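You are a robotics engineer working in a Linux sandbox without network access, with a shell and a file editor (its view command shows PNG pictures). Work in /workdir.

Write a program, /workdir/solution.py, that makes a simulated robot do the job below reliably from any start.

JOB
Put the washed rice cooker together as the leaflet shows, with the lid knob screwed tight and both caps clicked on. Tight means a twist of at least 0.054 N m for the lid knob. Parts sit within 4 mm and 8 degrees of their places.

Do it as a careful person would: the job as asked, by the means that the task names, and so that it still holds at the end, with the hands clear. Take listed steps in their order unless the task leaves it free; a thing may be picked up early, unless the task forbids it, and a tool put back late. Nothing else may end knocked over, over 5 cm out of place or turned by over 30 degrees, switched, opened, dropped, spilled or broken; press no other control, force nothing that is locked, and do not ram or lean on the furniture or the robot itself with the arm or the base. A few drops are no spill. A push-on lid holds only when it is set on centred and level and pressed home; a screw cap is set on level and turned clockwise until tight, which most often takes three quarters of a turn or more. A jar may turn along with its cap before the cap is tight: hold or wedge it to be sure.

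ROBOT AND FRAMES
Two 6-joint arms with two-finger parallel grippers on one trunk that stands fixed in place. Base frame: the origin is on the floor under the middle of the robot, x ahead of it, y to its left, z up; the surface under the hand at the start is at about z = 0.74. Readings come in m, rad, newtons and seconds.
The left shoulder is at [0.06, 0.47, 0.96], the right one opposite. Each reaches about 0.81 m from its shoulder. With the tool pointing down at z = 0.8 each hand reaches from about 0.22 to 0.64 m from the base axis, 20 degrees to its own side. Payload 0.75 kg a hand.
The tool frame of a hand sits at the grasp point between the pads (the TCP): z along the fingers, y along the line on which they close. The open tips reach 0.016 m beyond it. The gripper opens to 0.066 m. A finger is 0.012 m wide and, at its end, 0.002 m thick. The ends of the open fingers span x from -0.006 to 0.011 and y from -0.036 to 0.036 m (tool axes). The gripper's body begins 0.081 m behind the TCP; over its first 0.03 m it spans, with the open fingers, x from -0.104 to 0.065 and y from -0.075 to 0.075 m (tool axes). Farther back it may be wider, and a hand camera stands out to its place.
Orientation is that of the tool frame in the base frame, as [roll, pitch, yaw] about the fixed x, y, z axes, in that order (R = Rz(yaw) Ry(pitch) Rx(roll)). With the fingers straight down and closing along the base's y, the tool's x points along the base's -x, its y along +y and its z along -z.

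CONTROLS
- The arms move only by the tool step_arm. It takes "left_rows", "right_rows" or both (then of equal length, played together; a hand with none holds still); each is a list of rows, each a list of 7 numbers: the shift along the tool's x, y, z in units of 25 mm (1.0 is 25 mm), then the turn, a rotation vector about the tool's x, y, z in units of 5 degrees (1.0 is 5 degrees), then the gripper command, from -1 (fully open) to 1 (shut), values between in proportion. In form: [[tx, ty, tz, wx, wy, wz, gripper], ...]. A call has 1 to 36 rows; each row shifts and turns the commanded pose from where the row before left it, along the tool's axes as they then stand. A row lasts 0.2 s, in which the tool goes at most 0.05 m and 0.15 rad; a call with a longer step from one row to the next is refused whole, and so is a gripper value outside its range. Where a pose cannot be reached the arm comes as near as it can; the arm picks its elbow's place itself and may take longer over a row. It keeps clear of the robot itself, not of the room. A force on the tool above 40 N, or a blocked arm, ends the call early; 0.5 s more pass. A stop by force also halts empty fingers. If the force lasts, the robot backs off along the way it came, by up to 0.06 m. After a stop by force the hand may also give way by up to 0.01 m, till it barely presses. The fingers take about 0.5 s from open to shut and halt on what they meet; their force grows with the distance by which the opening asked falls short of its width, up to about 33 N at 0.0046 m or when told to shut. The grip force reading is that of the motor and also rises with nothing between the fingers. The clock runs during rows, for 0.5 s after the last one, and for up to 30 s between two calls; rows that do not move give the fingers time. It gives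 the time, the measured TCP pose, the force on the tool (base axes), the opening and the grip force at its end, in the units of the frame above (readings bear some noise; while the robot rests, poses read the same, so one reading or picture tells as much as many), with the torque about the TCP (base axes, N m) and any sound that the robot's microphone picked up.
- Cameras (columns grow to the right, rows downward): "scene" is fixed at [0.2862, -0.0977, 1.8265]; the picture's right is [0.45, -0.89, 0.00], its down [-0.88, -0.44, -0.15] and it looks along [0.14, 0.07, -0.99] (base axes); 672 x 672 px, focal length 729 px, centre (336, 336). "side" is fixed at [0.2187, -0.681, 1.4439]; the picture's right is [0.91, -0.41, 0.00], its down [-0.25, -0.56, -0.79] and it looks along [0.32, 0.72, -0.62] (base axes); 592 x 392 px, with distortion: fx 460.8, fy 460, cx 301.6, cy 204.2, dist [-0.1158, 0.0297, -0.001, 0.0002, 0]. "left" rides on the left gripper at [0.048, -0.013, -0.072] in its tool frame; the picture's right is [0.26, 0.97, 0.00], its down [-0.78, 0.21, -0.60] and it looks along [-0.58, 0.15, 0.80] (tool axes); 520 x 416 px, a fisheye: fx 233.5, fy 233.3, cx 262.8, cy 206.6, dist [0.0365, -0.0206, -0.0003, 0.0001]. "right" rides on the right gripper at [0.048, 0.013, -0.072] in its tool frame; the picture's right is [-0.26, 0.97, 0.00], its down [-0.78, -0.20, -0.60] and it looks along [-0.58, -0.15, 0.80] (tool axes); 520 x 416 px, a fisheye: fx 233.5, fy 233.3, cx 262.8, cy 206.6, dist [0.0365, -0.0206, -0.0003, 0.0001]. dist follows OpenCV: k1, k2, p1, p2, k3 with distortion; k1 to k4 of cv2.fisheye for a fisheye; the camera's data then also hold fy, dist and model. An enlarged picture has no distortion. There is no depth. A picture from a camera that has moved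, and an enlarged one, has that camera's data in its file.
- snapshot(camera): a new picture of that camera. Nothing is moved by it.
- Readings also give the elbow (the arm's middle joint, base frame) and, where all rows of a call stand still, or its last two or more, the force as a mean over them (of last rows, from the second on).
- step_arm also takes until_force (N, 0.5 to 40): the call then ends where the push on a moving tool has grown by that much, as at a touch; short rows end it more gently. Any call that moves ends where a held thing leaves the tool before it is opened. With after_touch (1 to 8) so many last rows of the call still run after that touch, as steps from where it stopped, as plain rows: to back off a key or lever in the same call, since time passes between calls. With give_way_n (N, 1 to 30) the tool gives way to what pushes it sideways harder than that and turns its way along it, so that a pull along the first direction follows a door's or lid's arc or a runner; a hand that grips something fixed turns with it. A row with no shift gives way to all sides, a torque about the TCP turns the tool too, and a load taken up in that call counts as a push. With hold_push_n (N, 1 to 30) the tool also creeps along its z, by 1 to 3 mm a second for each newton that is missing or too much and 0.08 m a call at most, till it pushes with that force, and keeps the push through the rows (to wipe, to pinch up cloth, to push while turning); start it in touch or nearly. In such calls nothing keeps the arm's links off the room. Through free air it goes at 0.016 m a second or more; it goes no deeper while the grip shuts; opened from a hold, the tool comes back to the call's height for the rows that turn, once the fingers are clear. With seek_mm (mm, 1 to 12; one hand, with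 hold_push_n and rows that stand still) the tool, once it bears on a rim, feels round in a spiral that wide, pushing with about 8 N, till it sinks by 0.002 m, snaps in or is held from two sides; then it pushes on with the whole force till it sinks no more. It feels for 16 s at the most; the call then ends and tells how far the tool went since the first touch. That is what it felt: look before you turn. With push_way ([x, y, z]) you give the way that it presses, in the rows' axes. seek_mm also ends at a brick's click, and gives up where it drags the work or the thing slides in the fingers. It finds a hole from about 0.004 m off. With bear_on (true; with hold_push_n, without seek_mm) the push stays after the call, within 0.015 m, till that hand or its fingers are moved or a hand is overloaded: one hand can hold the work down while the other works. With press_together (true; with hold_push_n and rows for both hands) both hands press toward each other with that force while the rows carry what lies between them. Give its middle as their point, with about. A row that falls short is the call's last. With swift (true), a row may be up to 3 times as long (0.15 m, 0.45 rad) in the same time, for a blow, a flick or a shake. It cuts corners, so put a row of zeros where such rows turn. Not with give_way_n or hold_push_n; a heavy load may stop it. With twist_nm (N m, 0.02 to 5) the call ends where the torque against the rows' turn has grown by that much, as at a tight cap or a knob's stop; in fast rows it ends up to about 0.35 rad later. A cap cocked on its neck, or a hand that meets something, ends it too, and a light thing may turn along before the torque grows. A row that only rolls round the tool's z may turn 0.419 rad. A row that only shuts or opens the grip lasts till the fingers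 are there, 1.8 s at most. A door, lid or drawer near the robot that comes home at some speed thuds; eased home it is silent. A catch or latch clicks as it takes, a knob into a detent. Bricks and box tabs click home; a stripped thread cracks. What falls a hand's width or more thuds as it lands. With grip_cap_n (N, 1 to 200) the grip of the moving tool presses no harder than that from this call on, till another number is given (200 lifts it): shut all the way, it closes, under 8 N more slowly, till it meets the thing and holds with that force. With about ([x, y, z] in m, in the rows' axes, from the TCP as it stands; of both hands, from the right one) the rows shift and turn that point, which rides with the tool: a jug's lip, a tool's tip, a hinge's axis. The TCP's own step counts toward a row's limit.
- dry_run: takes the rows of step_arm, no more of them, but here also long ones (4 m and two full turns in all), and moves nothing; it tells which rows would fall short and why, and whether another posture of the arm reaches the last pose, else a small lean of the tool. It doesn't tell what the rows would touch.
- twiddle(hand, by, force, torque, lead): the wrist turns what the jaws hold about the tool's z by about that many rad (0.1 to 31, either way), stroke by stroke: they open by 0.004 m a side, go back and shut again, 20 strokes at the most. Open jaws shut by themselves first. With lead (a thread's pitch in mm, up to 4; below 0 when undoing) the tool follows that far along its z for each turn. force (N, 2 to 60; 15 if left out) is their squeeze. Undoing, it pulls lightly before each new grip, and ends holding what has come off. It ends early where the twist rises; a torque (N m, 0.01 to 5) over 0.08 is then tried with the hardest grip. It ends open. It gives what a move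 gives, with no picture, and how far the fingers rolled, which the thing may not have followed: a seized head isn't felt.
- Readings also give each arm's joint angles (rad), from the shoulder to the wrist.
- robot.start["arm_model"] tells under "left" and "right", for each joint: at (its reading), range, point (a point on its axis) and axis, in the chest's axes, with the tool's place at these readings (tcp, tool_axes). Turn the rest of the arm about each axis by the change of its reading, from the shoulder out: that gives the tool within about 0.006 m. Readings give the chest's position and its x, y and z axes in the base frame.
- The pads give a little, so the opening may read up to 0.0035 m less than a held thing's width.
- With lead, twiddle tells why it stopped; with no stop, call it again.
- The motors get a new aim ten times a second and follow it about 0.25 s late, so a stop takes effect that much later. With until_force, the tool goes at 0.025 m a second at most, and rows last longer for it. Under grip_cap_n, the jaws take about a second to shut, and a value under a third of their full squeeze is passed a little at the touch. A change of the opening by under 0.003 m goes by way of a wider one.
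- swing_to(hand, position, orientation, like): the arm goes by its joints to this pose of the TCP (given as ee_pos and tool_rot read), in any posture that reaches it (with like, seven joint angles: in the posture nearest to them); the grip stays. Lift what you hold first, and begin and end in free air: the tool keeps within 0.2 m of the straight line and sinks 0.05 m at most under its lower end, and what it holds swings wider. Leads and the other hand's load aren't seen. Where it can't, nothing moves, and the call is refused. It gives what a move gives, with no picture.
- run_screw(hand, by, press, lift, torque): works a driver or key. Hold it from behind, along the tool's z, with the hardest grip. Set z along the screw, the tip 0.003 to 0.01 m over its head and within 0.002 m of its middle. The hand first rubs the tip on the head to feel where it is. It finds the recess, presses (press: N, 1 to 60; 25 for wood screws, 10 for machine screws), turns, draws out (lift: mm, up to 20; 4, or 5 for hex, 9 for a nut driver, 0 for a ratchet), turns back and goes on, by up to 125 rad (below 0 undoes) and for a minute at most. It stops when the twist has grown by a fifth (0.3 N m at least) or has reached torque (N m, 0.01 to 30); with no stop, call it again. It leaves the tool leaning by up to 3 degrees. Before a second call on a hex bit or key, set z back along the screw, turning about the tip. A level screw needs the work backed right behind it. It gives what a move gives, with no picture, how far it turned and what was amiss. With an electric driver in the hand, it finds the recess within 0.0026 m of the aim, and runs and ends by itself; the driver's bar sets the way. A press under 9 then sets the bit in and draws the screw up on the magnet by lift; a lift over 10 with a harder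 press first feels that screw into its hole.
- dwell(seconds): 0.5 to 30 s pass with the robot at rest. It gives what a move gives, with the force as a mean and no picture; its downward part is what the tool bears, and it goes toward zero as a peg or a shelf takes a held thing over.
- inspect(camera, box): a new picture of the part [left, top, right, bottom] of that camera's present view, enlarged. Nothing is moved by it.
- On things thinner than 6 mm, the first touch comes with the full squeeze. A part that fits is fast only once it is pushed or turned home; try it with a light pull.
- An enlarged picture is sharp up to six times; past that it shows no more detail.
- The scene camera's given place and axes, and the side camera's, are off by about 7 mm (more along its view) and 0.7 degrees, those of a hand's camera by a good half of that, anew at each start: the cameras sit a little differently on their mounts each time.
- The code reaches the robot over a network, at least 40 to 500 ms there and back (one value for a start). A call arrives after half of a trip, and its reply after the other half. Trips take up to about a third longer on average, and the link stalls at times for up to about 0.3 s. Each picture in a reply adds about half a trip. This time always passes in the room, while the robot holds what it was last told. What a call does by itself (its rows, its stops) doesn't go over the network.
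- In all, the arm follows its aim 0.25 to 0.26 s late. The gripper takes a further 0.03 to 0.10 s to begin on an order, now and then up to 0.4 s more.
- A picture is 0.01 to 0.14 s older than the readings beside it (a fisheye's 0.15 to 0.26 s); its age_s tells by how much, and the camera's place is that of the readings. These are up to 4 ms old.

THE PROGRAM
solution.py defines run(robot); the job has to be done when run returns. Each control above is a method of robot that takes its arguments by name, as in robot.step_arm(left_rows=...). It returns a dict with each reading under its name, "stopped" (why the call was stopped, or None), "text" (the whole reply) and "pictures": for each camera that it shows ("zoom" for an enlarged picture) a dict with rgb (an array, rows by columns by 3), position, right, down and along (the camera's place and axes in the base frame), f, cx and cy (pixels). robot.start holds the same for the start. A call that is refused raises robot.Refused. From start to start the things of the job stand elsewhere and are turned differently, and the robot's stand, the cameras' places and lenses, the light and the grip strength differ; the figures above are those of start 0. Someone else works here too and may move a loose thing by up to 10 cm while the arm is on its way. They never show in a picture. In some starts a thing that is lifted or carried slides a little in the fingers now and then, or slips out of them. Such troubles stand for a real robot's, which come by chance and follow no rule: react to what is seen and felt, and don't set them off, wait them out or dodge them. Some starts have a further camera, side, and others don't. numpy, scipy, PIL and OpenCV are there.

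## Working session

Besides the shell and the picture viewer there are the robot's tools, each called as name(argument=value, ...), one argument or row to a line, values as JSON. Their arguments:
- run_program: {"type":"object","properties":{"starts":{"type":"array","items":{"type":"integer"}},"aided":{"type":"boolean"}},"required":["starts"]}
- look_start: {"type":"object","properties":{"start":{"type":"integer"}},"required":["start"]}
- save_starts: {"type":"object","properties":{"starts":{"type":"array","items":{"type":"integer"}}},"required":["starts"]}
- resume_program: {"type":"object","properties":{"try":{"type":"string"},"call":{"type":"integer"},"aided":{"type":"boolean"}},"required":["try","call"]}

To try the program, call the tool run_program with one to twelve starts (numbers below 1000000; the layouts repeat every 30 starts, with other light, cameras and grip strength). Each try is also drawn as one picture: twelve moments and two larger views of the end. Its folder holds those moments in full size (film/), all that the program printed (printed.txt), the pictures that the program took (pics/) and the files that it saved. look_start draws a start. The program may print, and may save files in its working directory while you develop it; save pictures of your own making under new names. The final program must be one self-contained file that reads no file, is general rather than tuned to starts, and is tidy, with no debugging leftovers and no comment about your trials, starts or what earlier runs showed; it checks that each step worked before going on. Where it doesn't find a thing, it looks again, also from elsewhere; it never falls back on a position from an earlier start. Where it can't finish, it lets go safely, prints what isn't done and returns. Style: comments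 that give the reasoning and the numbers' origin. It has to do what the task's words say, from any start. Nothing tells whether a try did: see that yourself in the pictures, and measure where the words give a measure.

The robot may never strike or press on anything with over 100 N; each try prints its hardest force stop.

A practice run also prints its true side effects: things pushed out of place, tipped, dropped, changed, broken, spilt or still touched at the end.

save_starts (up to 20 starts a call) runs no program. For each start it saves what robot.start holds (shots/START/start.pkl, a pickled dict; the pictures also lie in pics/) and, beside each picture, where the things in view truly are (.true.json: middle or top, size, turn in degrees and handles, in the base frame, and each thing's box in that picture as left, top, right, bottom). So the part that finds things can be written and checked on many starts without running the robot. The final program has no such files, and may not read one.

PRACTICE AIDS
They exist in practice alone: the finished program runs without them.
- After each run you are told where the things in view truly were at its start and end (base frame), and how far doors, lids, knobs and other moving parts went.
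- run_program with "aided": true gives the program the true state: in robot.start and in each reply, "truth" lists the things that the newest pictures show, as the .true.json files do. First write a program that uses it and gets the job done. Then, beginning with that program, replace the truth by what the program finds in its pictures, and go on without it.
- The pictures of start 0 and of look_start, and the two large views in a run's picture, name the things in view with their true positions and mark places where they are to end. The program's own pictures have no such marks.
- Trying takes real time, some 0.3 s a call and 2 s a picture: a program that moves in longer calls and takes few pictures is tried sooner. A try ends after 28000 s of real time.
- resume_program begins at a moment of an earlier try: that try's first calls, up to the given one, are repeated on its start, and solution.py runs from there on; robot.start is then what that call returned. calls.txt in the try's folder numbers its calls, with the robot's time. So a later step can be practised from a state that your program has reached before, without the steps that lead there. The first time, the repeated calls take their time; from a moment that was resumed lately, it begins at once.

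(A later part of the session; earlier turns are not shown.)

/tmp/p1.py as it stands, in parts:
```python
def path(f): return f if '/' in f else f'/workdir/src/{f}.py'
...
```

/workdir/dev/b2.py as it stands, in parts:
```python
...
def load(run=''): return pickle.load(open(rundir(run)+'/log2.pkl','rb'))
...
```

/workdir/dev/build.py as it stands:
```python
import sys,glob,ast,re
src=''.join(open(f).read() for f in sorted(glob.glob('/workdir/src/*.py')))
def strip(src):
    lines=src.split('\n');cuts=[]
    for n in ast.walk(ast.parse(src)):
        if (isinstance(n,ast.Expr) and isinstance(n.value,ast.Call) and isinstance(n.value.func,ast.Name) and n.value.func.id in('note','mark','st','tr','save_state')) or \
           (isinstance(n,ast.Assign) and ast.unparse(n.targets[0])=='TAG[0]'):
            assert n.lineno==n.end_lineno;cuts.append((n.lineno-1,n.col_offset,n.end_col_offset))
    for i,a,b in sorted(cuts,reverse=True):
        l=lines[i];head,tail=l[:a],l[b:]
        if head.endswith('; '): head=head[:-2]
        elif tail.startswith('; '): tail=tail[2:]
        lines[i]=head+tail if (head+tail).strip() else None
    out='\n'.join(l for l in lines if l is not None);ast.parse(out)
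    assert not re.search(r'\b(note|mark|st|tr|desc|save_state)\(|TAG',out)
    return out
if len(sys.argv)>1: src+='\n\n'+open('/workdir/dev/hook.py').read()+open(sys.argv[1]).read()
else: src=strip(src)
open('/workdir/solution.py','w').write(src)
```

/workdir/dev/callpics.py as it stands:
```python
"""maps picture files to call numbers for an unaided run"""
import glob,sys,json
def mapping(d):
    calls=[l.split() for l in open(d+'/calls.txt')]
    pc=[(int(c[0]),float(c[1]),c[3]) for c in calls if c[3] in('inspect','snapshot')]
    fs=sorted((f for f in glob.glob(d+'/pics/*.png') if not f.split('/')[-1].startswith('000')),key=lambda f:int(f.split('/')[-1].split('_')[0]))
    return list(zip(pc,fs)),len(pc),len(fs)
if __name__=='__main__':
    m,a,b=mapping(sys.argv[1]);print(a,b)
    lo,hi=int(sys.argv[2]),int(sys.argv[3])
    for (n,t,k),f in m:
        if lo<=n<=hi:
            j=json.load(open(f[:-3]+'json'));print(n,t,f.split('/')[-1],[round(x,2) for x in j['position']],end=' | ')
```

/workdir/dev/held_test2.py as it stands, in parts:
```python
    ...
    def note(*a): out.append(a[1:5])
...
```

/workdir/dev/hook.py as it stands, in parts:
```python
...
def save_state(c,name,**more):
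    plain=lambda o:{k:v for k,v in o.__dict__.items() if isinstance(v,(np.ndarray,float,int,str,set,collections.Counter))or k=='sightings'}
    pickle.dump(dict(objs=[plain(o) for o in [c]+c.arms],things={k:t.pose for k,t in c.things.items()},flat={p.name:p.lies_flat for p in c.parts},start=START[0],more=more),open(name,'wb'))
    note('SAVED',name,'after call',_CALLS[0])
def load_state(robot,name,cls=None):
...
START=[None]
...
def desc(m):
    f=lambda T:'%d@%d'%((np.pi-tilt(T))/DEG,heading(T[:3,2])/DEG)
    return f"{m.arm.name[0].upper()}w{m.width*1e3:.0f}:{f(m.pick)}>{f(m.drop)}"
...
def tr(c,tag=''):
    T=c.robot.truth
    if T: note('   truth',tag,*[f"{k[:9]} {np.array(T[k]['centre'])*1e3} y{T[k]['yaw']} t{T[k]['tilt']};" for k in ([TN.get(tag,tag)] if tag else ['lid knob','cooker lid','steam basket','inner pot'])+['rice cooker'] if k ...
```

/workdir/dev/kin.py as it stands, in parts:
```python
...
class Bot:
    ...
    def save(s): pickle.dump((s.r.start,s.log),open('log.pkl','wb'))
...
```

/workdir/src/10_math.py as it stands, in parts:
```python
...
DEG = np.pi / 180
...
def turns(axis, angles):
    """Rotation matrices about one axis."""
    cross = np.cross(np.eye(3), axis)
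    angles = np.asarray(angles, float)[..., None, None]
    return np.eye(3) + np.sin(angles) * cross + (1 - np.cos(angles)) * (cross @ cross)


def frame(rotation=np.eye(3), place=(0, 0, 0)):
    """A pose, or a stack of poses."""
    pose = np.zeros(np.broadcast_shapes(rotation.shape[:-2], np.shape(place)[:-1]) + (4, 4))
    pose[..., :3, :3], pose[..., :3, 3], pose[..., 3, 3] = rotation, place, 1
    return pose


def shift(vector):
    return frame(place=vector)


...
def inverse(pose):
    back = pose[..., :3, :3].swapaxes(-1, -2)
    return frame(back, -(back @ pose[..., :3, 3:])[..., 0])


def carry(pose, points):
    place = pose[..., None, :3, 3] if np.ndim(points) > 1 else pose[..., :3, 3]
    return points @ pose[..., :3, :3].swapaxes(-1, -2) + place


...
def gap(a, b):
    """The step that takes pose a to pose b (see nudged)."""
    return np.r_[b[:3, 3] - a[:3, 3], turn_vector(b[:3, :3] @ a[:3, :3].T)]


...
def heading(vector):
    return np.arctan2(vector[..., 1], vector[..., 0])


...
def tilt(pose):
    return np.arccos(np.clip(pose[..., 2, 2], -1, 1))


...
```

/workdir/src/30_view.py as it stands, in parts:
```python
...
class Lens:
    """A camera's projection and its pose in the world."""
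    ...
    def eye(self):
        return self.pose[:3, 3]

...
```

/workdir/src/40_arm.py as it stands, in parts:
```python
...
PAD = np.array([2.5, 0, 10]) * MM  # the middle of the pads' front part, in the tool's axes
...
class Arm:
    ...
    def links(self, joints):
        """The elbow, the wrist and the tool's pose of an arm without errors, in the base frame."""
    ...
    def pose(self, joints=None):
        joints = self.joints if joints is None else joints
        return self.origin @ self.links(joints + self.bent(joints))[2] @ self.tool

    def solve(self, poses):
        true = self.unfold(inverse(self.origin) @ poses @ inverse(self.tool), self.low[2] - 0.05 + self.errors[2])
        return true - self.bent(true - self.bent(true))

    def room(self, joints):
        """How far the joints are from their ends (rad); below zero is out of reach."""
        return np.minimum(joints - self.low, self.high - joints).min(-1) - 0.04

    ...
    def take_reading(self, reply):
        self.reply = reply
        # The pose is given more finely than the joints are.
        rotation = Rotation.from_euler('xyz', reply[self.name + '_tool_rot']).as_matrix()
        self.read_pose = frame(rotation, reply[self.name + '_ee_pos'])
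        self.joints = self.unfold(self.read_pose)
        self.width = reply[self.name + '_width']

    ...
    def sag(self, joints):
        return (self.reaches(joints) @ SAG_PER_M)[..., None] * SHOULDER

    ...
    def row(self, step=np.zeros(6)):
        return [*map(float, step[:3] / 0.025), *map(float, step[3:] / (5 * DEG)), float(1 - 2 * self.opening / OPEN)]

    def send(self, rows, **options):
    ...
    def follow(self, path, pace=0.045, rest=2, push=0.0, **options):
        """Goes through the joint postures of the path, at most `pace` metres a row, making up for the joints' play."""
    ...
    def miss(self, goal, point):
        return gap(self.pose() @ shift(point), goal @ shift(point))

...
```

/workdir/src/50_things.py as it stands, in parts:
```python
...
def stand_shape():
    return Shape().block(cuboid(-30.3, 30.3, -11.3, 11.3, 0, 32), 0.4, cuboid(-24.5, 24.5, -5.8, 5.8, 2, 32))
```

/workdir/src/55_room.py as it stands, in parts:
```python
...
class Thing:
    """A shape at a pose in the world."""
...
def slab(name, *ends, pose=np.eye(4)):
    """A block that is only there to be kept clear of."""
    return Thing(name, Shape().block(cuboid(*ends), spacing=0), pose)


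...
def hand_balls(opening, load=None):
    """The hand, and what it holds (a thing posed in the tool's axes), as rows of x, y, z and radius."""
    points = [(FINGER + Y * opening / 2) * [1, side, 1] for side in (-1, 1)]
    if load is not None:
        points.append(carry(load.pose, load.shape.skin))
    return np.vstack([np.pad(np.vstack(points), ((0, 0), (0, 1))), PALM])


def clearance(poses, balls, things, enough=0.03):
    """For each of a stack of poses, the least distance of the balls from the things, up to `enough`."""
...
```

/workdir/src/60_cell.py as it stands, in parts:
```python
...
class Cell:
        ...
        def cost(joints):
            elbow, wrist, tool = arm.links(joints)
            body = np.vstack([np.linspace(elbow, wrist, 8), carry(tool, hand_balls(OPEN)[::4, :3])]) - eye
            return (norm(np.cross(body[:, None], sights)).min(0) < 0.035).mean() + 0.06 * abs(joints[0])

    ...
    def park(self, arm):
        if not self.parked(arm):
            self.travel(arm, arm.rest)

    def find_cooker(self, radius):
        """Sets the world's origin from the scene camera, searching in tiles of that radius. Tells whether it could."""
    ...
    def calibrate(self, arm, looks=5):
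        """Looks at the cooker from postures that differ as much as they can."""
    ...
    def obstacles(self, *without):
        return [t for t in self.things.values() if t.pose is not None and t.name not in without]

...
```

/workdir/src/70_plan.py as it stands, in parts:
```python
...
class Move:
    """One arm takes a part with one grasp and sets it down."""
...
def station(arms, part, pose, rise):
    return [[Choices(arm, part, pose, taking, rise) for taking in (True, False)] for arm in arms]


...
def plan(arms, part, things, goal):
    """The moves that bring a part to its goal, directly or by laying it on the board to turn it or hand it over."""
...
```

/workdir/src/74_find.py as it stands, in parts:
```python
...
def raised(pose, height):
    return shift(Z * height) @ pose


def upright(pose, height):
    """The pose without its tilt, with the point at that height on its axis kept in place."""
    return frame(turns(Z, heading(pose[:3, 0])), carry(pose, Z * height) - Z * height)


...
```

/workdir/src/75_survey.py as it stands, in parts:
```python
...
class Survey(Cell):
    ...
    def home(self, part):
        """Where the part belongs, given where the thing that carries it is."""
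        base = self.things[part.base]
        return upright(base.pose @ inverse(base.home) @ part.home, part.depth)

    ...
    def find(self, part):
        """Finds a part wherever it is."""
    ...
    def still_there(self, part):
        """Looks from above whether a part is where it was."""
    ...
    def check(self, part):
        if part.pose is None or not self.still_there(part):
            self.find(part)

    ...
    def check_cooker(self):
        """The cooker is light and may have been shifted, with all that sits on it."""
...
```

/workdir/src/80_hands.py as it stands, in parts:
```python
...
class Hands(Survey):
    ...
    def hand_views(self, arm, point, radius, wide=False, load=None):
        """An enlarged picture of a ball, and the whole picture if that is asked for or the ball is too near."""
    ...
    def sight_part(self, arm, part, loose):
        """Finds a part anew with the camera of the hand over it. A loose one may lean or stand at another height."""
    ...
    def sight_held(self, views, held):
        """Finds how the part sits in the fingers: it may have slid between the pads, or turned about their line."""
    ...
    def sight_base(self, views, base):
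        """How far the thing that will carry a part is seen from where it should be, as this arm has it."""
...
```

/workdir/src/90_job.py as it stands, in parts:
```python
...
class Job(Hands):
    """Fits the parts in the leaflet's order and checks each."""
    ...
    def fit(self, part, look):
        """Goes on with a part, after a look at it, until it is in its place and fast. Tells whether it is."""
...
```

```bash
cd /workdir; cat dev/hook.py; cat dev/n.sh; sed -n 1,225p src/30_view.py
```

```text
import pickle,time,sys,traceback,copy
np.set_printoptions(precision=1,suppress=True,linewidth=170)
LOG=[];_T0=time.time();_NOTES=open('notes.txt','w');_CALLS=[0]
def note(*a):
    print('[%d %.0fs]'%(_CALLS[0],time.time()-_T0),*a,file=_NOTES,flush=True)
_view=Arm.view
def _v(self,box=None):
    v=_view(self,box);LOG.append(dict(kind='view',cam=self.name,n=_CALLS[0],rgb=v.rgb,lens={k:getattr(v,k) for k in('size','focal','centre','fisheye','dist','pose')},tool=v.tool,creep=v.tool[:3,3]-self.pose()[:3,3],width=self.width,joints=self.joints,tag=TAG[0]));return v
Arm.view=_v
_sview=Cell.scene_view
def _s(self,*a,**k):
    v=_sview(self,*a,**k)
    if v: LOG.append(dict(kind='view',cam='scene',n=_CALLS[0],rgb=v.rgb,lens={k:getattr(v,k) for k in('size','focal','centre','fisheye','dist','pose')},tag=TAG[0]))
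    return v
Cell.scene_view=_s
TAG=['']
class Spy:
    def __init__(s,r): s.r=r;s.start=r.start;s.Refused=r.Refused;s.truth={t['name']:t for t in r.start.get('truth',[])}
    def __getattr__(s,k):
        def f(**a):
            _CALLS[0]+=1;r=getattr(s.r,k)(**a)
            for t in r.get('truth') or []: s.truth[t['name']]=t
            if k not in('snapshot','inspect'):
                LOG.append(dict(kind=k,n=_CALLS[0],args=a,reply={x:y for x,y in r.items() if x!='pictures'},tag=TAG[0]))
                extra=[l for l in r['text'].split('\n') if not l.startswith(('stops so far','time','left_','right_','chest','left joints','right joints','stops so far'))]
                extra=[l for l in extra if l]
                if extra or r['stopped']: note('   >>',r['stopped'],'|'.join(extra)[:400])
            return r
        return f
def mark(views,shape,pose):
    for v in views:
        for e in LOG[::-1]:
            if e['kind']=='view' and e['rgb'] is v.rgb: e.setdefault('marks',[]).append(v.edges(shape,pose)[2]);break
def save_state(c,name,**more):
    plain=lambda o:{k:v for k,v in o.__dict__.items() if isinstance(v,(np.ndarray,float,int,str,set,collections.Counter))or k=='sightings'}
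    pickle.dump(dict(objs=[plain(o) for o in [c]+c.arms],things={k:t.pose for k,t in c.things.items()},flat={p.name:p.lies_flat for p in c.parts},start=START[0],more=more),open(name,'wb'))
    note('SAVED',name,'after call',_CALLS[0])
def load_state(robot,name,cls=None):
    d=pickle.load(open(name,'rb'));now=robot.start;robot.start=START[0]=d['start']
    c=(cls or Job)(robot);robot.start=now
    for o,x in zip([c]+c.arms,d['objs']): o.__dict__.update(x)
    c.scene_lens.pose=c.scene_fix@c.scene_given;c.things.pop('unknown',0)
    c.things['stand']=Thing('stand',stand_shape());c.things['trunk']=Thing('trunk', Shape().block(cuboid(-200, 195, -700, 700, 500, 820), spacing=0))
    for k,p in d['things'].items():
        if k in c.things: c.things[k].pose=p
    if 'stand' not in d['things']: del c.things['stand']
    for a in c.arms: a.take_reading(now)
    for p in c.parts: p.lies_flat=d.get('flat',{}).get(p.name,True)
    for a in c.arms: a.heard=''
    c.tried=collections.Counter(c.tried);c.more=d['more'];return c
START=[None]
_run=run
def run(robot):
    robot=Spy(robot)
    if 'arm_model' in robot.start and 'scene' in robot.start.get('pictures',{}): pickle.dump(robot.start,open('start.pkl','wb'));START[0]=robot.start
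    try: experiment(robot)
    except Exception: note(traceback.format_exc())
    finally: note('end');pickle.dump(LOG,open('log2.pkl','wb'))
TN={'lid':'cooker lid','paddle':'rice paddle'}
def set_truth(c,robot,parts):
    T=robot.truth;ck=np.r_[np.array(T['rice cooker']['centre'][:2])-[-.015,.011],.75];c.things.pop('unknown',0)
    for part in parts:
        t=T[TN.get(part.name,part.name)]
        R=turns(Z,(t['yaw']+90)*DEG);tl=t['tilt']*DEG
        if t['tilt']==90: R=R@turn((X if part.name=='paddle holder' else Y)*tl)
        elif t['tilt']>5: R=turn(Y*tl*(1 if part.name=='lid' else -1))@R
        part.pose=frame(R,np.array(t['centre'])-ck-R@part.middle);c.things[part.name]=part;part.lies_flat=t['tilt'] in(0,90) and t['centre'][2]<.80
    c.things['stand']=Thing('stand',stand_shape(),shift([-.16,-.276,0]));c.things['trunk']=Thing('trunk', Shape().block(cuboid(-200, 195, -700, 700, 500, 820), spacing=0),c.arms[0].base)
def begin(robot):
    c=Job(robot)
    for a in c.arms: a.follow([a.rest])
    c.find_cooker(.09)
    for a in c.arms:
        c.calibrate(a);c.travel(a,a.rest)
    return c

def st(a,tag=''):
    r=a.reply;T=a.pose();f=r.get(a.name+'_mean force',r[a.name+'_contact_force'])
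    note(tag,'pad',carry(T,PAD)*1e3,'w %.1f gf %.0f'%(a.width*1e3,r[a.name+'_grasp_force']),'F',np.array(f),'M',np.array(r[a.name+'_ft_torque'])*100)
def desc(m):
    f=lambda T:'%d@%d'%((np.pi-tilt(T))/DEG,heading(T[:3,2])/DEG)
    return f"{m.arm.name[0].upper()}w{m.width*1e3:.0f}:{f(m.pick)}>{f(m.drop)}"
def up(T,h): return shift(Z*h)@T

def tr(c,tag=''):
    T=c.robot.truth
    if T: note('   truth',tag,*[f"{k[:9]} {np.array(T[k]['centre'])*1e3} y{T[k]['yaw']} t{T[k]['tilt']};" for k in ([TN.get(tag,tag)] if tag else ['lid knob','cooker lid','steam basket','inner pot'])+['rice cooker'] if k in T])
#!/bin/bash
# n.sh RUN a b [width] [keep sink]
f=$(ls -d /workdir/runs/$1* | tail -1)/notes.txt
if [ -z "$5" ]; then grep -v '   sink' $f; else cat $f; fi | awk -F'[][ ]' -v a=$2 -v b=$3 '$2>=a && $2<=b' | grep -v SAVED | sed -e 's/ \+/ /g;s/ [0-9]*s\]/]/' | cut -c1-${4:-150}

# ---------------------------------------------------------------- pictures

PIXEL_ORIGIN = 0.5  # the cameras' data count from a pixel's corner, arrays from its middle
EDGE_STEP = 0.12  # a step in brightness of this share counts as half an edge
SEEN, SURE, PLAIN = 0.22, 0.32, 0.39  # a fit's score is 0.35 to 0.65 on the right thing, and below 0.22 on none
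HUES = np.array([[1, 0, 0], [-1, 1, 1], [0, -1, 0]], np.float32)


class Lens:
    """A camera's projection and its pose in the world."""

    def __init__(self, picture):
        self.size = np.array(picture['rgb'].shape[1::-1])
        self.focal = np.array([picture['f'], picture.get('fy', picture['f'])])
        self.centre = np.array([picture['cx'], picture['cy']]) - PIXEL_ORIGIN
        self.fisheye = picture.get('model') == 'fisheye'
        self.dist = np.array(picture.get('dist', np.zeros(5)), float)
        axes = np.column_stack([picture['right'], picture['down'], picture['along']])
        self.pose = frame(Rotation.from_matrix(axes).as_matrix(), picture['position'])

    @property
    def eye(self):
        return self.pose[:3, 3]

    def pixels(self, points):
        local = (points - self.eye) @ self.pose[:3, :3]
        k = self.dist
        if self.fisheye:
            off_axis = norm(local[..., :2]) + 1e-12
            angle = np.arctan2(off_axis, local[..., 2])
            flat = local[..., :2] * (angle * np.polyval([*k[3::-1], 1], angle ** 2) / off_axis)[..., None]
        else:
            flat = local[..., :2] / np.maximum(local[..., 2:], 1e-4)
            flat = flat * np.polyval([k[1], k[0], 1], np.minimum(dot(flat, flat), 1.5))[..., None]
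        return flat * self.focal + self.centre

    def rays(self, pixels):
        """Sight lines through pixels of a picture without distortion."""
        flat = (np.asarray(pixels, float) - self.centre) / self.focal
        return np.concatenate([flat, np.ones_like(flat[..., :1])], -1) @ self.pose[:3, :3].T

    def on_level(self, pixels, height):
        ray = self.rays(pixels)
        return self.eye + ray * ((height - self.eye[2]) / ray[..., 2:])

    def box_around(self, point, radius):
        """The square of the picture that holds a ball, moved inside the borders; None if the ball is out of view."""
        middle = self.pixels(point)
        if (point - self.eye) @ self.pose[:3, 2] < 0.01 or not self.shows(middle):
            return None
        half = np.clip(self.focal[0] * np.arctan(radius / norm(point - self.eye)), 20, self.size.min() / 2 - 1)
        middle = np.clip(middle, half, self.size - half)
        return [int(b) for b in (*(middle - half), *(middle + half))]

    def shows(self, pixels, margin=3):
        inside = ((pixels > margin) & (pixels < self.size - 1 - margin)).all(-1)
        if self.fisheye:
            inside &= norm(pixels - self.centre) < 1.08 * self.focal[0]  # the picture's round border
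        return inside


def sample(image, pixels):
    values = np.zeros(0, np.float32)
    if len(pixels):
        flat = np.ascontiguousarray(pixels.reshape(len(pixels), -1, 2), np.float32)
        values = cv2.remap(image, flat, None, cv2.INTER_LINEAR, borderMode=cv2.BORDER_REPLICATE)
    return values.reshape(pixels.shape[:-1] + image.shape[2:])


class View(Lens):
    """A picture prepared for finding edges. `screens` lists (shape, pose) of what may stand in the way."""

    def __init__(self, picture):
        super().__init__(picture)
        self.rgb = np.ascontiguousarray(picture['rgb'])
        self.screens = []
        # In the logarithm an edge in shadow is as strong as in the light; the offset keeps the grain down.
        self.tone = np.log(cv2.GaussianBlur(self.rgb.astype(np.float32), (0, 0), 0.8) + 14)
        self.blurred = {}

    def slopes(self, blur):
        """Gradients along columns and rows, of the brightness and of two colour differences."""
        if blur not in self.blurred:
            mix = np.array([[0.33, 0.34, 0.33], [1.0, -1.0, 0], [0.4, 0.4, -0.8]], np.float32)
            image = cv2.GaussianBlur(self.tone @ mix.T, (0, 0), blur)
            scale = np.hypot(blur, 1.2) * 2.5 / 8  # a sharp step of 1 then gives a slope of about 1
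            self.blurred[blur] = [cv2.Sobel(image, -1, 1 - i, i, scale=scale) for i in (0, 1)]
        return self.blurred[blur]

    def strength(self, pixels, normals, blur):
        """How clearly an edge with these normals shows at these pixels, from 0 to nearly 1."""
        by_x, by_y = (sample(s, pixels) for s in self.slopes(blur))
        normals = normals.reshape(len(normals), *[1] * (pixels.ndim - 2), 2).astype(np.float32)
        across = norm(by_x * normals[..., :1] + by_y * normals[..., 1:])
        along = norm(by_y * normals[..., :1] - by_x * normals[..., 1:])
        step = np.maximum(across - along, 0)
        return step / (step + EDGE_STEP)

    def edges(self, shape, pose, spacing=3.0):
        """The visible edge samples of a shape: their index, world points, pixels and normals in the picture."""
        eye = carry(inverse(pose), self.eye)
        point, tangent, outside, facing, _ = shape.outline(eye)
        world = carry(pose, point)
        pixels = self.pixels(world)
        index = np.flatnonzero(facing & self.shows(pixels))
        index = index[~shape.hides(eye, outside[index])]
        for other, place in self.screens:
            if other is not shape and len(index):
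                back = inverse(place)
                index = index[~other.hides(carry(back, self.eye), carry(back @ pose, outside[index]))]
        along = unit(self.pixels(world[index] + 1e-4 * tangent[index] @ pose[:3, :3].T) - pixels[index])
        # Samples that crowd in the picture tell nothing new.
        cell = np.column_stack([pixels[index] // spacing, abs(along[:, 0]) > 0.7])
        first = np.sort(np.unique(cell, axis=0, return_index=True)[1])
        index, along = index[first], along[first]
        return index, world[index], pixels[index], along[:, ::-1] * [1, -1]

    def match(self, pixels, normals, reach):
        """For each sample: the offset along its normal to the likeliest edge within reach, and its strength."""
        blur = 0.7 if reach < 7 else 1.5 if reach < 16 else 3.0
        offsets = np.linspace(-reach, reach, 25)
        lines = pixels[:, None] + offsets[:, None] * normals[:, None]
        aside = normals[:, None, ::-1] * [1, -1] * (1 + blur)
        profile = sum(self.strength(lines + k * aside, normals, blur) for k in (-1, 0, 1)) / 3
        left, here, right = profile[:, :-2], profile[:, 1:-1], profile[:, 2:]
        worth = here * ((here >= left) & (here > right)) * np.exp(-1.5 * (offsets[1:-1] / reach) ** 2)
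        best = np.arange(len(pixels)), worth.argmax(1)
        between = (right - left)[best] / (2 * (2 * here - left - right)[best] + 1e-9)
        return offsets[1:-1][best[1]] + np.clip(between, -0.5, 0.5) * reach / 12, here[best] * (worth[best] > 0)

    def rates(self, world, normals, origin):
        """Pixels along each normal per step (see nudged) of a pose with this origin."""
        here = self.pixels(world)
        by_shift = np.column_stack([dot(self.pixels(world + 1e-5 * axis) - here, normals) for axis in (X, Y, Z)]) / 1e-5
        return np.hstack([by_shift, np.cross(world - origin, by_shift)])

    def coloured(self, colour, white):
        """The pixels that pass a test of red to green, green to blue and brightness (logarithms, against a grey)."""
        return colour(*np.moveaxis(self.tone @ HUES - white, -1, 0)).astype(np.float32)

    def cover(self, thing, pose):
        """The pixels within a thing's outline."""
        corners = cv2.convexHull(np.clip(self.pixels(carry(pose, thing.shape.skin)), -5e3, 5e3).astype(np.int32))
        return cv2.fillConvexPoly(np.zeros(self.rgb.shape[:2], np.float32), corners, 1.0)

    def scale(self, point):
        """Pixels per metre at that point."""
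        return self.focal[0] / norm(point - self.eye)


class Fit:
    """A pose found in pictures: how well the edges agree (0 to 1) and what they tell of it (an inverse covariance)."""

    def __init__(self, pose, score, info, count):
        self.pose, self.score, self.info, self.count = pose, score, info, count
        # A wrong pose may score well by the few edges that it shows; the right one has more of them agree.
        self.evidence = (score - SEEN) * count


def doubts(pose, pivot, sizes):
    """The spread (see refine) of a pose that may shift along the pivot's axes and turn about them by these sizes."""
    axes = pivot[:3, :3].T
    steps = np.block([[axes, 0 * axes], [np.cross(axes, pose[:3, 3] - pivot[:3, 3]), axes]])
    return steps.T * sizes


def refine(views, shape, pose, spread, reaches=(12, 8, 5, 3, 3), anchor=None):
    """Moves a shape (or one for each view) onto the edges in the views.

    `spread` is the doubt about the anchor pose: 3 shifts and 3 turns, or six likely steps as columns.
    """
    shapes = shape if isinstance(shape, list) else [shape] * len(views)
    anchor = pose if anchor is None else anchor
    spread = np.diag(spread) if np.ndim(spread) == 1 else spread
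    prior = np.linalg.inv(spread @ spread.T)
    info, weight = np.zeros((6, 6)), np.zeros(0)
    for reach in reaches:
        rows = []
        for view, shape in zip(views, shapes):
            _, world, pixels, normals = view.edges(shape, pose)
            if len(world):
                rows.append((view.rates(world, normals, pose[:3, 3]), *view.match(pixels, normals, reach)))
        if not rows:
            return Fit(pose, 0.0, info, 0)
        rates, offsets, strength = (np.concatenate(column) for column in zip(*rows))
        step, pull = np.zeros(6), prior @ gap(pose, anchor)
        for width in (1.0, 0.6, 0.4, 0.3, 0.3):
            weight = strength / (1 + ((offsets - rates @ step) / max(width * reach, 1.2)) ** 2) ** 2
            # Neighbouring samples share their error, so all of them count as some 40 with a pixel of noise.
            trust = weight * min(1, 80 / len(weight)) / max(1, reach / 5) ** 2
            info = rates.T @ (rates * trust[:, None])
            step = np.linalg.solve(info + prior, rates.T @ (offsets * trust) + pull)
        pose = nudged(pose, step)
    return Fit(pose, weight.mean(), info, len(weight))


def slides(view, shape, pose, radius, count=3, level=False, steps=24):
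    """The best few poses among shifts of up to `radius` across the view (or along the level, as on a table)."""
    _, world, pixels, normals = view.edges(shape, pose, spacing=6)
    if len(world) < 6:
        return []
    keep = np.unique(np.linspace(0, len(world) - 1, 160).astype(int))
    middle = world.mean(0)
    span = max(radius * view.scale(middle), 4)
    pitch = max(span / steps, 2.0)
    ticks = np.arange(-int(span / pitch), int(span / pitch) + 1) * pitch
    moves = np.stack(np.meshgrid(ticks, ticks), -1)
    blur = 1.5 if pitch < 3 else 3.0 if pitch < 6 else 5.0
    worth = view.strength(pixels[keep, None, None] + moves, normals[keep], blur).mean(0)
    peaks = np.argwhere(worth >= cv2.dilate(worth, np.ones((3, 3))))
    peaks = peaks[np.argsort(-worth[tuple(peaks.T)])[:count]]
    basis = np.array([X, Y]) if level else np.linalg.svd((middle - view.eye)[None])[2][1:]
    rate = (view.pixels(middle + 1e-4 * basis) - view.pixels(middle)) / 1e-4
    return [(worth[tuple(p)], shift(moves[tuple(p)] @ np.linalg.inv(rate) @ basis) @ pose) for p in peaks]


def locate(views, shape, guesses, spread, radius, count=3, level=False):
    """The best fit of a shape near any of the guessed poses. The search runs in the first view."""
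    starts = [s for guess in guesses for s in slides(views[0], shape, guess, radius, count, level)]
    starts = [pose for _, pose in sorted(starts, key=lambda s: -s[0])[:count]] or guesses[:1]
    fits = [refine(views, shape, start, spread, (14, 9, 6, 4)) for start in starts]
    best = max(fits, key=lambda f: f.score)
    return refine(views, shape, best.pose, spread, (5, 3, 3), anchor=starts[fits.index(best)])
```

```bash
cd /workdir; cat > exp/e22.py <<'E'
def experiment(robot):
    now=robot.start;robot.start=START[0]=pickle.load(open('/workdir/shots/351/start.pkl','rb'))
    c=Job(robot);robot.start=now
    for a in c.arms: a.take_reading(now);a.lead=a.sag(a.joints)
    for arm in c.arms: arm.follow([arm.rest])
    any(c.find_cooker(r) for r in (.09,.05,.14))
    c.things['unknown'] = slab('unknown', -300, 200, -400, 400, 0, 170)
    for arm in c.arms:
        c.calibrate(arm);c.park(arm)
    del c.things['unknown']
    for p in c.parts[:-1]:
        p.pose=c.home(p);c.tried[p.name]+=1
    c.fast.update(['switch cap','lid knob','vent cap'])
    c.check(c.things['paddle holder']);tr(c,'paddle holder')
    paddle=c.things['paddle'];c.find(paddle)
    save_state(c,'s8.pkl')
    note('FIT',c.fit(paddle,c.check));tr(c,'paddle');tr(c,'paddle holder')
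E
python3 dev/build.py exp/e22.py
```

```text
(no output)
```

resume_program(
  try="062_start351",
  call=836,
  aided=true,
)

```text
start 351: the program ran to its end; ended at 1650 s after 14 calls; force stops 0; side effects: none; picture: runs/064_start351/film.png
truly, at the start (base frame, m): inner pot middle [0.636, 0.329, 0.789], turned -90.0 degrees; steam basket middle [0.469, 0.329, 0.768], turned -90.0 degrees; cooker lid middle [0.626, -0.075, 0.769], turned -4.0 degrees; drip cup middle [0.441, 0.163, 0.769], turned 42.0 degrees; paddle holder middle [0.397, -0.145, 0.771], turned 179.0 degrees; rice paddle middle [0.456, -0.172, 0.824], turned -90.0 degrees; lid knob middle [0.418, 0.23, 0.761], turned -174.0 degrees; vent cap middle [0.517, -0.025, 0.757], turned 84.0 degrees; switch cap middle [0.39, -0.048, 0.757], turned -114.0 degrees; tamari flask middle [0.416, -0.305, 0.756], turned -87.0 degrees; mirin flask middle [0.491, -0.305, 0.756], turned -94.0 degrees; walnut board middle [0.551, 0.104, 0.761], turned -90.0 degrees; rice cooker middle [0.601, 0.115, 0.802], turned -90.0 degrees; starch packet middle [0.571, -0.303, 0.758], turned -85.0 degrees; sesame tin middle [0.656, -0.26, 0.759], turned -82.0 degrees
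truly, at the end (base frame, m): inner pot middle [0.613, 0.101, 0.834], turned -137.0 degrees; steam basket middle [0.613, 0.102, 0.867], turned 147.0 degrees; cooker lid middle [0.612, 0.102, 0.889], turned -94.0 degrees; drip cup middle [0.62, 0.202, 0.819], turned 85.0 degrees; paddle holder middle [0.605, 0.006, 0.821], turned -97.0 degrees; rice paddle middle [0.457, -0.172, 0.824], turned -90.0 degrees; lid knob middle [0.612, 0.102, 0.908], turned 107.0 degrees; vent cap middle [0.65, 0.099, 0.9], turned -5.0 degrees; switch cap middle [0.516, 0.11, 0.801], turned -95.0 degrees; brown carton left bottom flap middle [0.436, -0.475, 0.748], turned to 0.0 degrees (shut 90.0, open 0.0); brown carton front bottom flap middle [0.432, -0.505, 0.742], turned to 0.0 degrees (shut 90.0, open 0.0); tamari flask middle [0.416, -0.305, 0.756], turned -87.0 degrees; brown carton left wall middle [0.516, -0.475, 0.748], turned to 2.0 degrees (shut 90.0, open 0.0); dinner tray middle [0.494, 0.584, 0.749], turned -90.0 degrees; brown carton middle [0.516, -0.505, 0.742], turned -90.0 degrees; brown carton back bottom flap middle [0.432, -0.645, 0.751], turned to 0.0 degrees (shut 90.0, open 0.0)
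truly, parts that move: brown carton left bottom flap turns from 90 (shut) to 0 (open) degrees: 0 at the start, 0 to 0 on the way, 0 at the end; brown carton front bottom flap turns from 90 (shut) to 0 (open) degrees: 0 at the start, 0 to 0 on the way, 0 at the end; brown carton left wall turns from 90 (shut) to 0 (open) degrees: 2 at the start, 2 to 2 on the way, 2 at the end; brown carton back bottom flap turns from 90 (shut) to 0 (open) degrees: 0 at the start, 0 to 0 on the way, 0 at the end; brown carton left top flap turns from 90 (shut) to 0 (open) degrees: 0 at the start, 0 to 0 on the way, 0 at the end
```

```bash
cd /workdir; ls runs | tail -3; cat runs/064_start351/notes.txt | cut -c1-200 | head -60; cat runs/064_start351/printed.txt
```

```text
062_start358
062_start359
064_start351
[4 1351s] find cooker 0.24 [  623.    107.5   757.6     2.8    10.2 -3137.6]
[5 1354s] find cooker 0.24 [  623.    107.6   757.4     2.5    10.9 -3134.2]
[6 1357s] find cooker 0.13 [ 630.2  125.3  724.7    1.3    0.9 1498.2]
[8 1362s] find cooker 0.21 [  622.9   107.    757.7     3.8     1.7 -1676.8]
[9 1365s] find cooker 0.24 [  622.9   107.5   757.5     1.7    10.7 -3137.3]
[10 1368s] find cooker 0.24 [  622.9   107.4   757.7     1.4    10.4 -3139. ]
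[12 1372s] find cooker 0.24 [  622.8   107.1   758.      1.5     7.1 -3116.6]
[13 1375s] find cooker 0.12 [ 634.9  104.7  757.6    4.     1.3 2913.3]
[14 1378s] find cooker 0.08 [  467.6  -280.7   736.8    -2.8    -1.7 -1484.5]
[14 1378s] Traceback (most recent call last):
  File "solution.py", line 2405, in run
    try: experiment(robot)
         ~~~~~~~~~~^^^^^^^
  File "solution.py", line 2445, in experiment
    c.calibrate(arm);c.park(arm)
    ~~~~~~~~~~~^^^^^
  File "solution.py", line 1113, in calibrate
    chosen = joints[norm(joints[:, 3:] - [0, 0.9, 0]).argmin()]
                    ~~~~~~~~~~~~~~~~~~~~~~~~~~~~~~~~~~~~~~~~^^
ValueError: attempt to get argmin of an empty sequence

[14 1378s] end
```

```bash
cd /workdir; cat > dev/replay.py <<'E'
"""rebuilds the calibration of an unaided run from its saved pictures: replay.py RUNDIR START -> RUNDIR/cal.pkl"""
import sys,json,pickle,os
sys.path.insert(0,'/workdir/dev')
from callpics import mapping
from PIL import Image
import glob
d,start=os.path.abspath(sys.argv[1]),sys.argv[2]
os.makedirs('/workdir/tmp_replay',exist_ok=True);os.chdir('/workdir/tmp_replay')
exec(''.join(open(f).read() for f in sorted(glob.glob('/workdir/src/*.py')))+'\n\n'+open('/workdir/dev/hook.py').read())
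def load(f):
    j=json.load(open(f[:-3]+'json'));j['rgb']=np.array(Image.open(f).convert('RGB'));return j
class Fake:
    Refused=type('Refused',(Exception,),{})
    def __init__(s):
        s.start=pickle.load(open(f'/workdir/shots/{start}/start.pkl','rb'));s.q=mapping(d)[0];s.i=0;s.truth={}
        s.state={k:v for k,v in s.start.items() if k!='pictures'}
    def pic(s,key):
        f=s.q[s.i][1];s.i+=1;return dict(s.state,pictures={key:load(f)})
    def snapshot(s,camera): return s.pic(camera)
    def inspect(s,camera,box): return s.pic('zoom')
    def at(s,arm,T):
        s.state[arm.name+'_ee_pos']=T[:3,3];s.state[arm.name+'_tool_rot']=Rotation.from_matrix(T[:3,:3]).as_euler('xyz')
    def step_arm(s,**a):
        arm=s.c.arms['right_rows' in a];p=load(s.q[s.i][1]);T=Lens(p).pose@inverse(arm.camera)
        s.state[arm.name+'_width']=arm.opening
        s.at(arm,T if T[2,3]<1.3 and s.who==arm.name else arm.links(arm.rest)[2])
        return dict(s.state,stopped=None,text='')
r=Fake();START[0]=r.start;c=r.c=Job(r);r.who=None
for a in c.arms: a.follow([a.rest])
print(any(c.find_cooker(x) for x in (.09,.05,.14)))
c.things['unknown']=slab('unknown',-300,200,-400,400,0,150)
for a in c.arms:
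    r.who=a.name;c.calibrate(a);r.who=None;c.park(a)
del c.things['unknown']
print('next picture',r.q[r.i])
save_state(c,d+'/cal.pkl');print(open('notes.txt').read())
E
python3 dev/replay.py runs/062_start351 351
```

```text
True
next picture ((45, 102.1, 'snapshot'), '/workdir/runs/062_start351/pics/060_scene.png')
[0 5s] find cooker 0.53 [626.9 108.4 757.5   5.   -5.6  -4.2]
[0 6s] left fingers 0.829638218276314 [-4.5  4.3 -1.2 -4.6 -4.5 -4. ]
[0 7s] left look [ 0.5  0.4  1.3  0.   0.9 -0. ] 0.52 [-13.7  -1.3  -2.6   6.   12.4 -21.9]
[0 8s] left look [ 1.   0.8  0.8 -0.8  1.4  1.2] 0.46 [-3.3  5.8 -4.2 21.8 25.7  5.1]
[0 9s] left look [ 0.2  0.4  1.5  1.   0.9 -1.8] 0.5 [ 1.  -1.7  1.6 -2.  -5.6 -1.8]
[0 9s] left look [ 0.9  0.3  1.7 -1.   0.7  1.1] 0.46 [ 0.4  0.3 -0.   1.4 -1.7  0.9]
[0 10s] left look [ 0.9  0.4  1.4 -0.7  1.  -2.4] 0.5 [ 0.8  0.9  0.3 -0.2 -7.  -0.8]
[0 10s] [ 10.4  -1.1  -9.4 -27.5  -9.9  43.    0.3  -1.1  -2.    5.9   4.9  -4.5   0.2   5.6  -1.2   0.9  -0.7   0.2   2.2   2.   -2. ]
[0 10s] [[ 0.1  0.3 -0.3 -1.6 -0.1  0.8]
 [-0.1 -0.2  0.2  1.1  1.3 -0.7]
 [ 0.1 -0.1 -0.2 -0.9 -0.2  0.5]
 [-0.  -0.1 -0.1  0.6 -1.1  0.5]
 [-0.3  0.3 -0.1 -0.  -1.9 -0.7]]
[0 11s] right fingers 0.7846578636220435 [ 5.1  0.9 -2.2 -1.8 -1.8 11.3]
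[0 12s] right look [ 0.8  0.6  1.2  0.   0.6 -0. ] 0.41 [-14.6 -18.3 -13.  -51.3  19.8  28.7]
[0 13s] right look [ 1.1  0.8  0.9 -0.8  1.   1.5] 0.42 [  0.4  -6.1  -2.3  -7.6   5.4 -11.7]
[0 14s] right look [ 0.8  0.7  0.9  0.   0.8 -2.7] 0.45 [-0.3 -1.8 -1.7  4.2 -4.6 -1.3]
[0 14s] right look [ 0.5  0.8  0.9  0.7  0.9 -0.7] 0.41 [-0.   1.4  1.6  4.3  1.2  2.5]
[0 15s] right look [ 0.8  0.7  1.  -0.1  0.8  2.8] 0.43 [ 0.8 -0.4 -0.  -1.2 -5.3 -2.8]
[0 15s] [ -2.1  -2.7  -3.4  -4.7 -45.5  32.    4.5   0.2  -1.7   0.6   7.   -2.1   0.9   4.4  -0.6   2.4  -0.3   0.3   0.7  -0.5   1.6]
[0 15s] [[ 0.4 -0.  -0.1 -0.8  0.3  1.1]
 [-0.4  0.3  0.1 -1.3 -0.4 -1.7]
 [ 0.2 -0.6 -0.2  3.2  0.2  2.2]
 [ 0.4  0.2 -0.2  1.4  1.6  1.2]
 [-0.3  0.1 -0.3 -0.8 -2.9 -0.9]]
[0 15s] SAVED /workdir/runs/062_start351/cal.pkl after call 0
```

```bash
cd /workdir; cat > dev/rep2.py <<'E'
import sys;sys.argv=['','/workdir/runs/062_start351','351']
src=open('/workdir/dev/replay.py').read()
exec(src[:src.index('r=Fake()')])
r=Fake();c=r.c=load_state(r,d+'/cal.pkl');r.who=None
def seek(n): r.i=[k for k,(_,f) in enumerate(r.q) if os.path.basename(f).startswith('%03d_'%n)][0]
for a in c.arms: r.at(a,a.links(a.rest)[2]);a.take_reading(r.state)
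for p in c.parts[:-1]: p.pose=c.home(p);c.tried[p.name]+=1
ck=c.things['cooker'];ck.pose=frame(turns(Z,-5*DEG),[-.003,-.002,0])
for p in c.parts[:-1]: p.pose=c.home(p)
seek(899);c.check_cooker()
h=c.things['paddle holder'];seek(899);c.still_there(h);note('holder',gap(c.home(h),h.pose)*1e3)
h.pose[2,3]=c.home(h)[2,3]
pd=c.things['paddle'];seek(900);c.find(pd);note('next',r.q[r.i][1],gap(np.eye(4),pd.pose)*1e3)
save_state(c,d+'/s8.pkl')
moves=plan(c.arms,pd,c.obstacles('paddle'),c.home(pd))
for m in moves: note(desc(m),m.cost,carry(m.grasp,PAD)*1e3,m.arm.room(m.arm.solve(m.drop)))
m=moves[0];arm=m.arm
def goto(n,w):
    seek(n);r.who=arm.name;arm.opening=w;arm.send([arm.row()])
goto(907,.025);c.sight_part(arm,pd,loose=True)
for ns in ((919,965),(1011,)):
    held=pd.at(inverse(m.grasp))
    for n in ns:
        goto(n,.0075);note('---',n,'miss',arm.miss(m.goal@inverse(held.pose),held.pose[:3,3])*1e3)
        low=carry(arm.pose()@held.pose,held.middle*[1,1,.3]);views=c.hand_views(arm,low,pd.radius+.025,True,held)
        c.sight_held(views,held);aim=upright(c.sight_base(views,h)@m.goal,pd.depth)
        way=np.array([raised(m.goal@inverse(held.pose),x) for x in (0,pd.depth/2,pd.depth)])
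        note('room',arm.room(arm.solve(way))*100,'free',clearance(way,hand_balls(m.width),c.obstacles('paddle')).min()*1e3,'aim',gap(m.goal,aim)*1e3)
print(open('notes.txt').read())
ims=[]
for e in LOG:
    if e['kind']=='view' and e['cam']!='scene':
        im=e['rgb'].copy()
        for k,mk in enumerate(e.get('marks',[])):
            for x,y in mk.round().astype(int): cv2.circle(im,(int(x),int(y)),1,[(0,255,255),(255,0,255)][k%2],-1)
        ims.append(cv2.resize(im,(640,640*im.shape[0]//im.shape[1])))
W=np.zeros((1280+640,1920,3),np.uint8)
for k,im in enumerate(ims[:9]): W[k//3*640:k//3*640+len(im),k%3*640:k%3*640+640]=im
Image.fromarray(W).save('/workdir/v/c351.png')
E
python3 dev/rep2.py
```

```text
Traceback (most recent call last):
  File "/workdir/dev/rep2.py", line 20, in <module>
    goto(907,.025);c.sight_part(arm,pd,loose=True)
                   ~~~~~~~~~~~~^^^^^^^^^^^^^^^^^^^
  File "<string>", line 1852, in sight_part
Trouble: the paddle is not where it should be
```

```bash
cd /workdir; cat tmp_replay/notes.txt
```

```text
[0 3s] cooker 0.63 [ -3.5  -1.2  -0.   -0.   -0.  -78.8]
[0 3s] check paddle holder 0.46 [ -0.3  -0.7  -0.    2.4  -0.5 -30.3]
[0 3s] holder [ -0.3  -0.7  -0.    2.4  -0.5 -30.3]
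[0 4s] search paddle [-162.  -276.    88.2] 0.0
[0 4s] search paddle [ 12.  -98.   88.2] 0.0
[0 4s] search paddle [ -36.  -104.    88.2] 0.0
[0 5s] search paddle [-152.   230.    88.2] 0.63
[0 5s] next /workdir/runs/062_start351/pics/920_right.png [-85.4 211.6   2.   -0.3  -0.4 441.6]
[0 5s] SAVED /workdir/runs/062_start351/s8.pkl after call 0
[0 5s] Lw9:60@25>60@-6 5.751010593282558 [ 0.  0. 92.] 0.16984325751685916
[0 5s] look paddle 0.0 0 [0. 0. 0. 0. 0. 0.]
```

```bash
cd /workdir; python3 - <<'E'
s=open('dev/rep2.py').read()
s=s.replace("seek(900);c.find(pd);note('next',r.q[r.i][1],gap(np.eye(4),pd.pose)*1e3)","c.things['stand']=Thing('stand',stand_shape(),shift([-.160,-.276,0]));pd.pose=shift([-.160,-.276,.002])")
open('dev/rep2.py','w').write(s)
E
python3 dev/rep2.py
```

```text
Traceback (most recent call last):
  File "/workdir/dev/rep2.py", line 26, in <module>
    c.sight_held(views,held);aim=upright(c.sight_base(views,h)@m.goal,pd.depth)
    ~~~~~~~~~~~~^^^^^^^^^^^^
  File "<string>", line 1921, in sight_held
Trouble: the paddle sits askew in the fingers
```

```bash
cd /workdir; cat tmp_replay/notes.txt
```

```text
[0 3s] cooker 0.63 [ -3.5  -1.2  -0.   -0.   -0.  -78.8]
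[0 3s] check paddle holder 0.46 [ -0.3  -0.7  -0.    2.4  -0.5 -30.3]
[0 3s] holder [ -0.3  -0.7  -0.    2.4  -0.5 -30.3]
[0 3s] SAVED /workdir/runs/062_start351/s8.pkl after call 0
[0 4s] Rw19:75@90>75@83 12.522034668463261 [-0.  -3.5 92. ] 0.005948984650476365
[0 4s] look paddle 0.37 256 [ 4.5  2.8  0.4 19.  -5.  -1.4]
[0 4s] --- 919 miss [ -65.7   -7.2 -255.4 1992.9 1858.2 -591. ]
[0 8s] held 0.14 131 0.19 128 [ -9.3  -1.1 -43.    4.8 579.3 -11.9]
```

```bash
cd /workdir; cat > dev/rep3.py <<'E'
import sys;sys.argv=['','/workdir/runs/062_start351','351']
src=open('/workdir/dev/replay.py').read()
exec(src[:src.index('r=Fake()')])
r=Fake();c=r.c=load_state(r,d+'/s8.pkl');r.who=None
pd=c.things['paddle'];pd.pose=shift([-.160,-.276,.002]);things=c.obstacles('paddle')
print([carry(a.origin,a.shoulder) *1e3 for a in c.arms])
for yaw in (None,0):
    if yaw==0:
        T=inverse(c.things['cooker'].pose)
        for t in c.things.values():
            if t.name in ['cooker']+[p.name for p in c.parts[:-1]]: t.pose=T@t.pose
    goal=c.home(pd)
    first,last=station(c.arms,pd,pd.pose,.04),station(c.arms,pd,goal,pd.depth+.01)
    for k,a in enumerate(c.arms):
        take,put=first[k][0],last[k][1]
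        for row in range(len(pd.grasps)):
            if np.isfinite(take.cost[row]).any(): take.check(row,things)
            if np.isfinite(put.cost[row]).any(): put.check(row,things)
        tot=take.cost.min(1)+put.cost.min(1)
        for row in np.argsort(tot)[:6]:
            if np.isfinite(tot[row]):
                m=Move(take,put,row);print(yaw,a.name,row,desc(m),'%.1f'%m.cost,carry(m.grasp,PAD)*1e3,'q',a.solve(m.drop),'room %.2f'%a.room(a.solve(m.drop)))
        for row in np.argsort(put.cost.min(1))[:6]:
            if np.isfinite(put.cost[row].min()):
                T=put.tools[row,put.cost[row].argmin()];print('   put only',row,'%.1f'%put.cost[row].min(),carry(pd.grasps[row,0],PAD)*1e3,pd.widths[row]*1e3,'lean %.0f @%.0f'%(180-tilt(T)/DEG,heading(T[:3,2])/DEG),'room %.2f'%a.room(a.solve(T)), 'take %.1f'%take.cost[row].min())
    print([(desc(m),round(m.cost,1)) for m in plan(c.arms,pd,things,goal)])
E
python3 dev/rep3.py
```

```text
[array([-561. ,  364.9,  209.1]), array([-563.5, -573.5,  210.1])]
   put only 66 3.2 [ 0.  0. 92.] 9.000000000000002 lean 60 @-6 room 0.17 take inf
   put only 9 3.2 [ 0.  0. 92.] 9.000000000000002 lean 60 @-6 room 0.17 take inf
   put only 25 3.2 [ 0.  0. 92.] 9.000000000000002 lean 60 @-6 room 0.17 take inf
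   put only 50 3.2 [ 0.  0. 92.] 9.000000000000002 lean 60 @-6 room 0.17 take inf
   put only 8 3.7 [ 0.  0. 92.] 9.000000000000002 lean 68 @-6 room 0.18 take inf
   put only 67 3.7 [ 0.  0. 92.] 9.000000000000002 lean 68 @-6 room 0.18 take inf
None right 308 Rw19:75@90>75@83 12.5 [-0.  -3.5 92. ] q [ 0.5  1.2  0.6  1.4  1.  -1.7] room 0.01
None right 423 Rw20:75@90>75@83 12.6 [ -0.   -3.5 128. ] q [0.5 1.1 0.6 1.4 1.  1.5] room 0.06
None right 292 Rw20:82@90>82@83 13.7 [  0.   0. 125.] q [ 0.5  1.2  0.6  1.6  1.  -1.8] room 0.03
None right 231 Rw20:82@90>82@83 13.7 [  0.   0. 125.] q [ 0.5  1.2  0.6  1.6  1.  -1.8] room 0.03
None right 383 Rw20:82@90>82@83 14.5 [ -0.   -3.5 128. ] q [ 0.5  1.1  0.7  1.6  1.  -1.8] room 0.05
None right 444 Rw20:82@90>82@83 14.9 [  0.    3.5 128. ] q [ 0.5  1.2  0.6  1.5  1.  -1.8] room 0.02
   put only 308 7.0 [ 0.   3.5 92. ] 19.0 lean 75 @84 room 0.01 take 5.5
   put only 423 7.4 [  0.    3.5 128. ] 20.0 lean 75 @84 room 0.06 take 5.2
   put only 292 7.6 [  0.   0. 125.] 20.0 lean 83 @84 room 0.03 take 6.1
   put only 231 7.6 [  0.   0. 125.] 20.0 lean 83 @84 room 0.03 take 6.1
   put only 270 7.6 [  0.   0. 125.] 20.0 lean 83 @84 room 0.01 take 10.1
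   put only 253 7.6 [  0.   0. 125.] 20.0 lean 83 @84 room 0.01 take 10.1
[('Rw19:75@90>75@83', np.float64(12.5))]
   put only 67 4.5 [ 0.  0. 92.] 9.000000000000002 lean 68 @-2 room 0.08 take inf
   put only 8 4.5 [ 0.  0. 92.] 9.000000000000002 lean 68 @-2 room 0.08 take inf
   put only 49 4.6 [ 0.  0. 92.] 9.000000000000002 lean 68 @-2 room 0.08 take inf
   put only 26 4.6 [ 0.  0. 92.] 9.000000000000002 lean 68 @-2 room 0.08 take inf
   put only 7 5.3 [ 0.  0. 92.] 9.000000000000002 lean 75 @-2 room 0.07 take inf
   put only 68 5.3 [ 0.  0. 92.] 9.000000000000002 lean 75 @-2 room 0.07 take inf
[]
```

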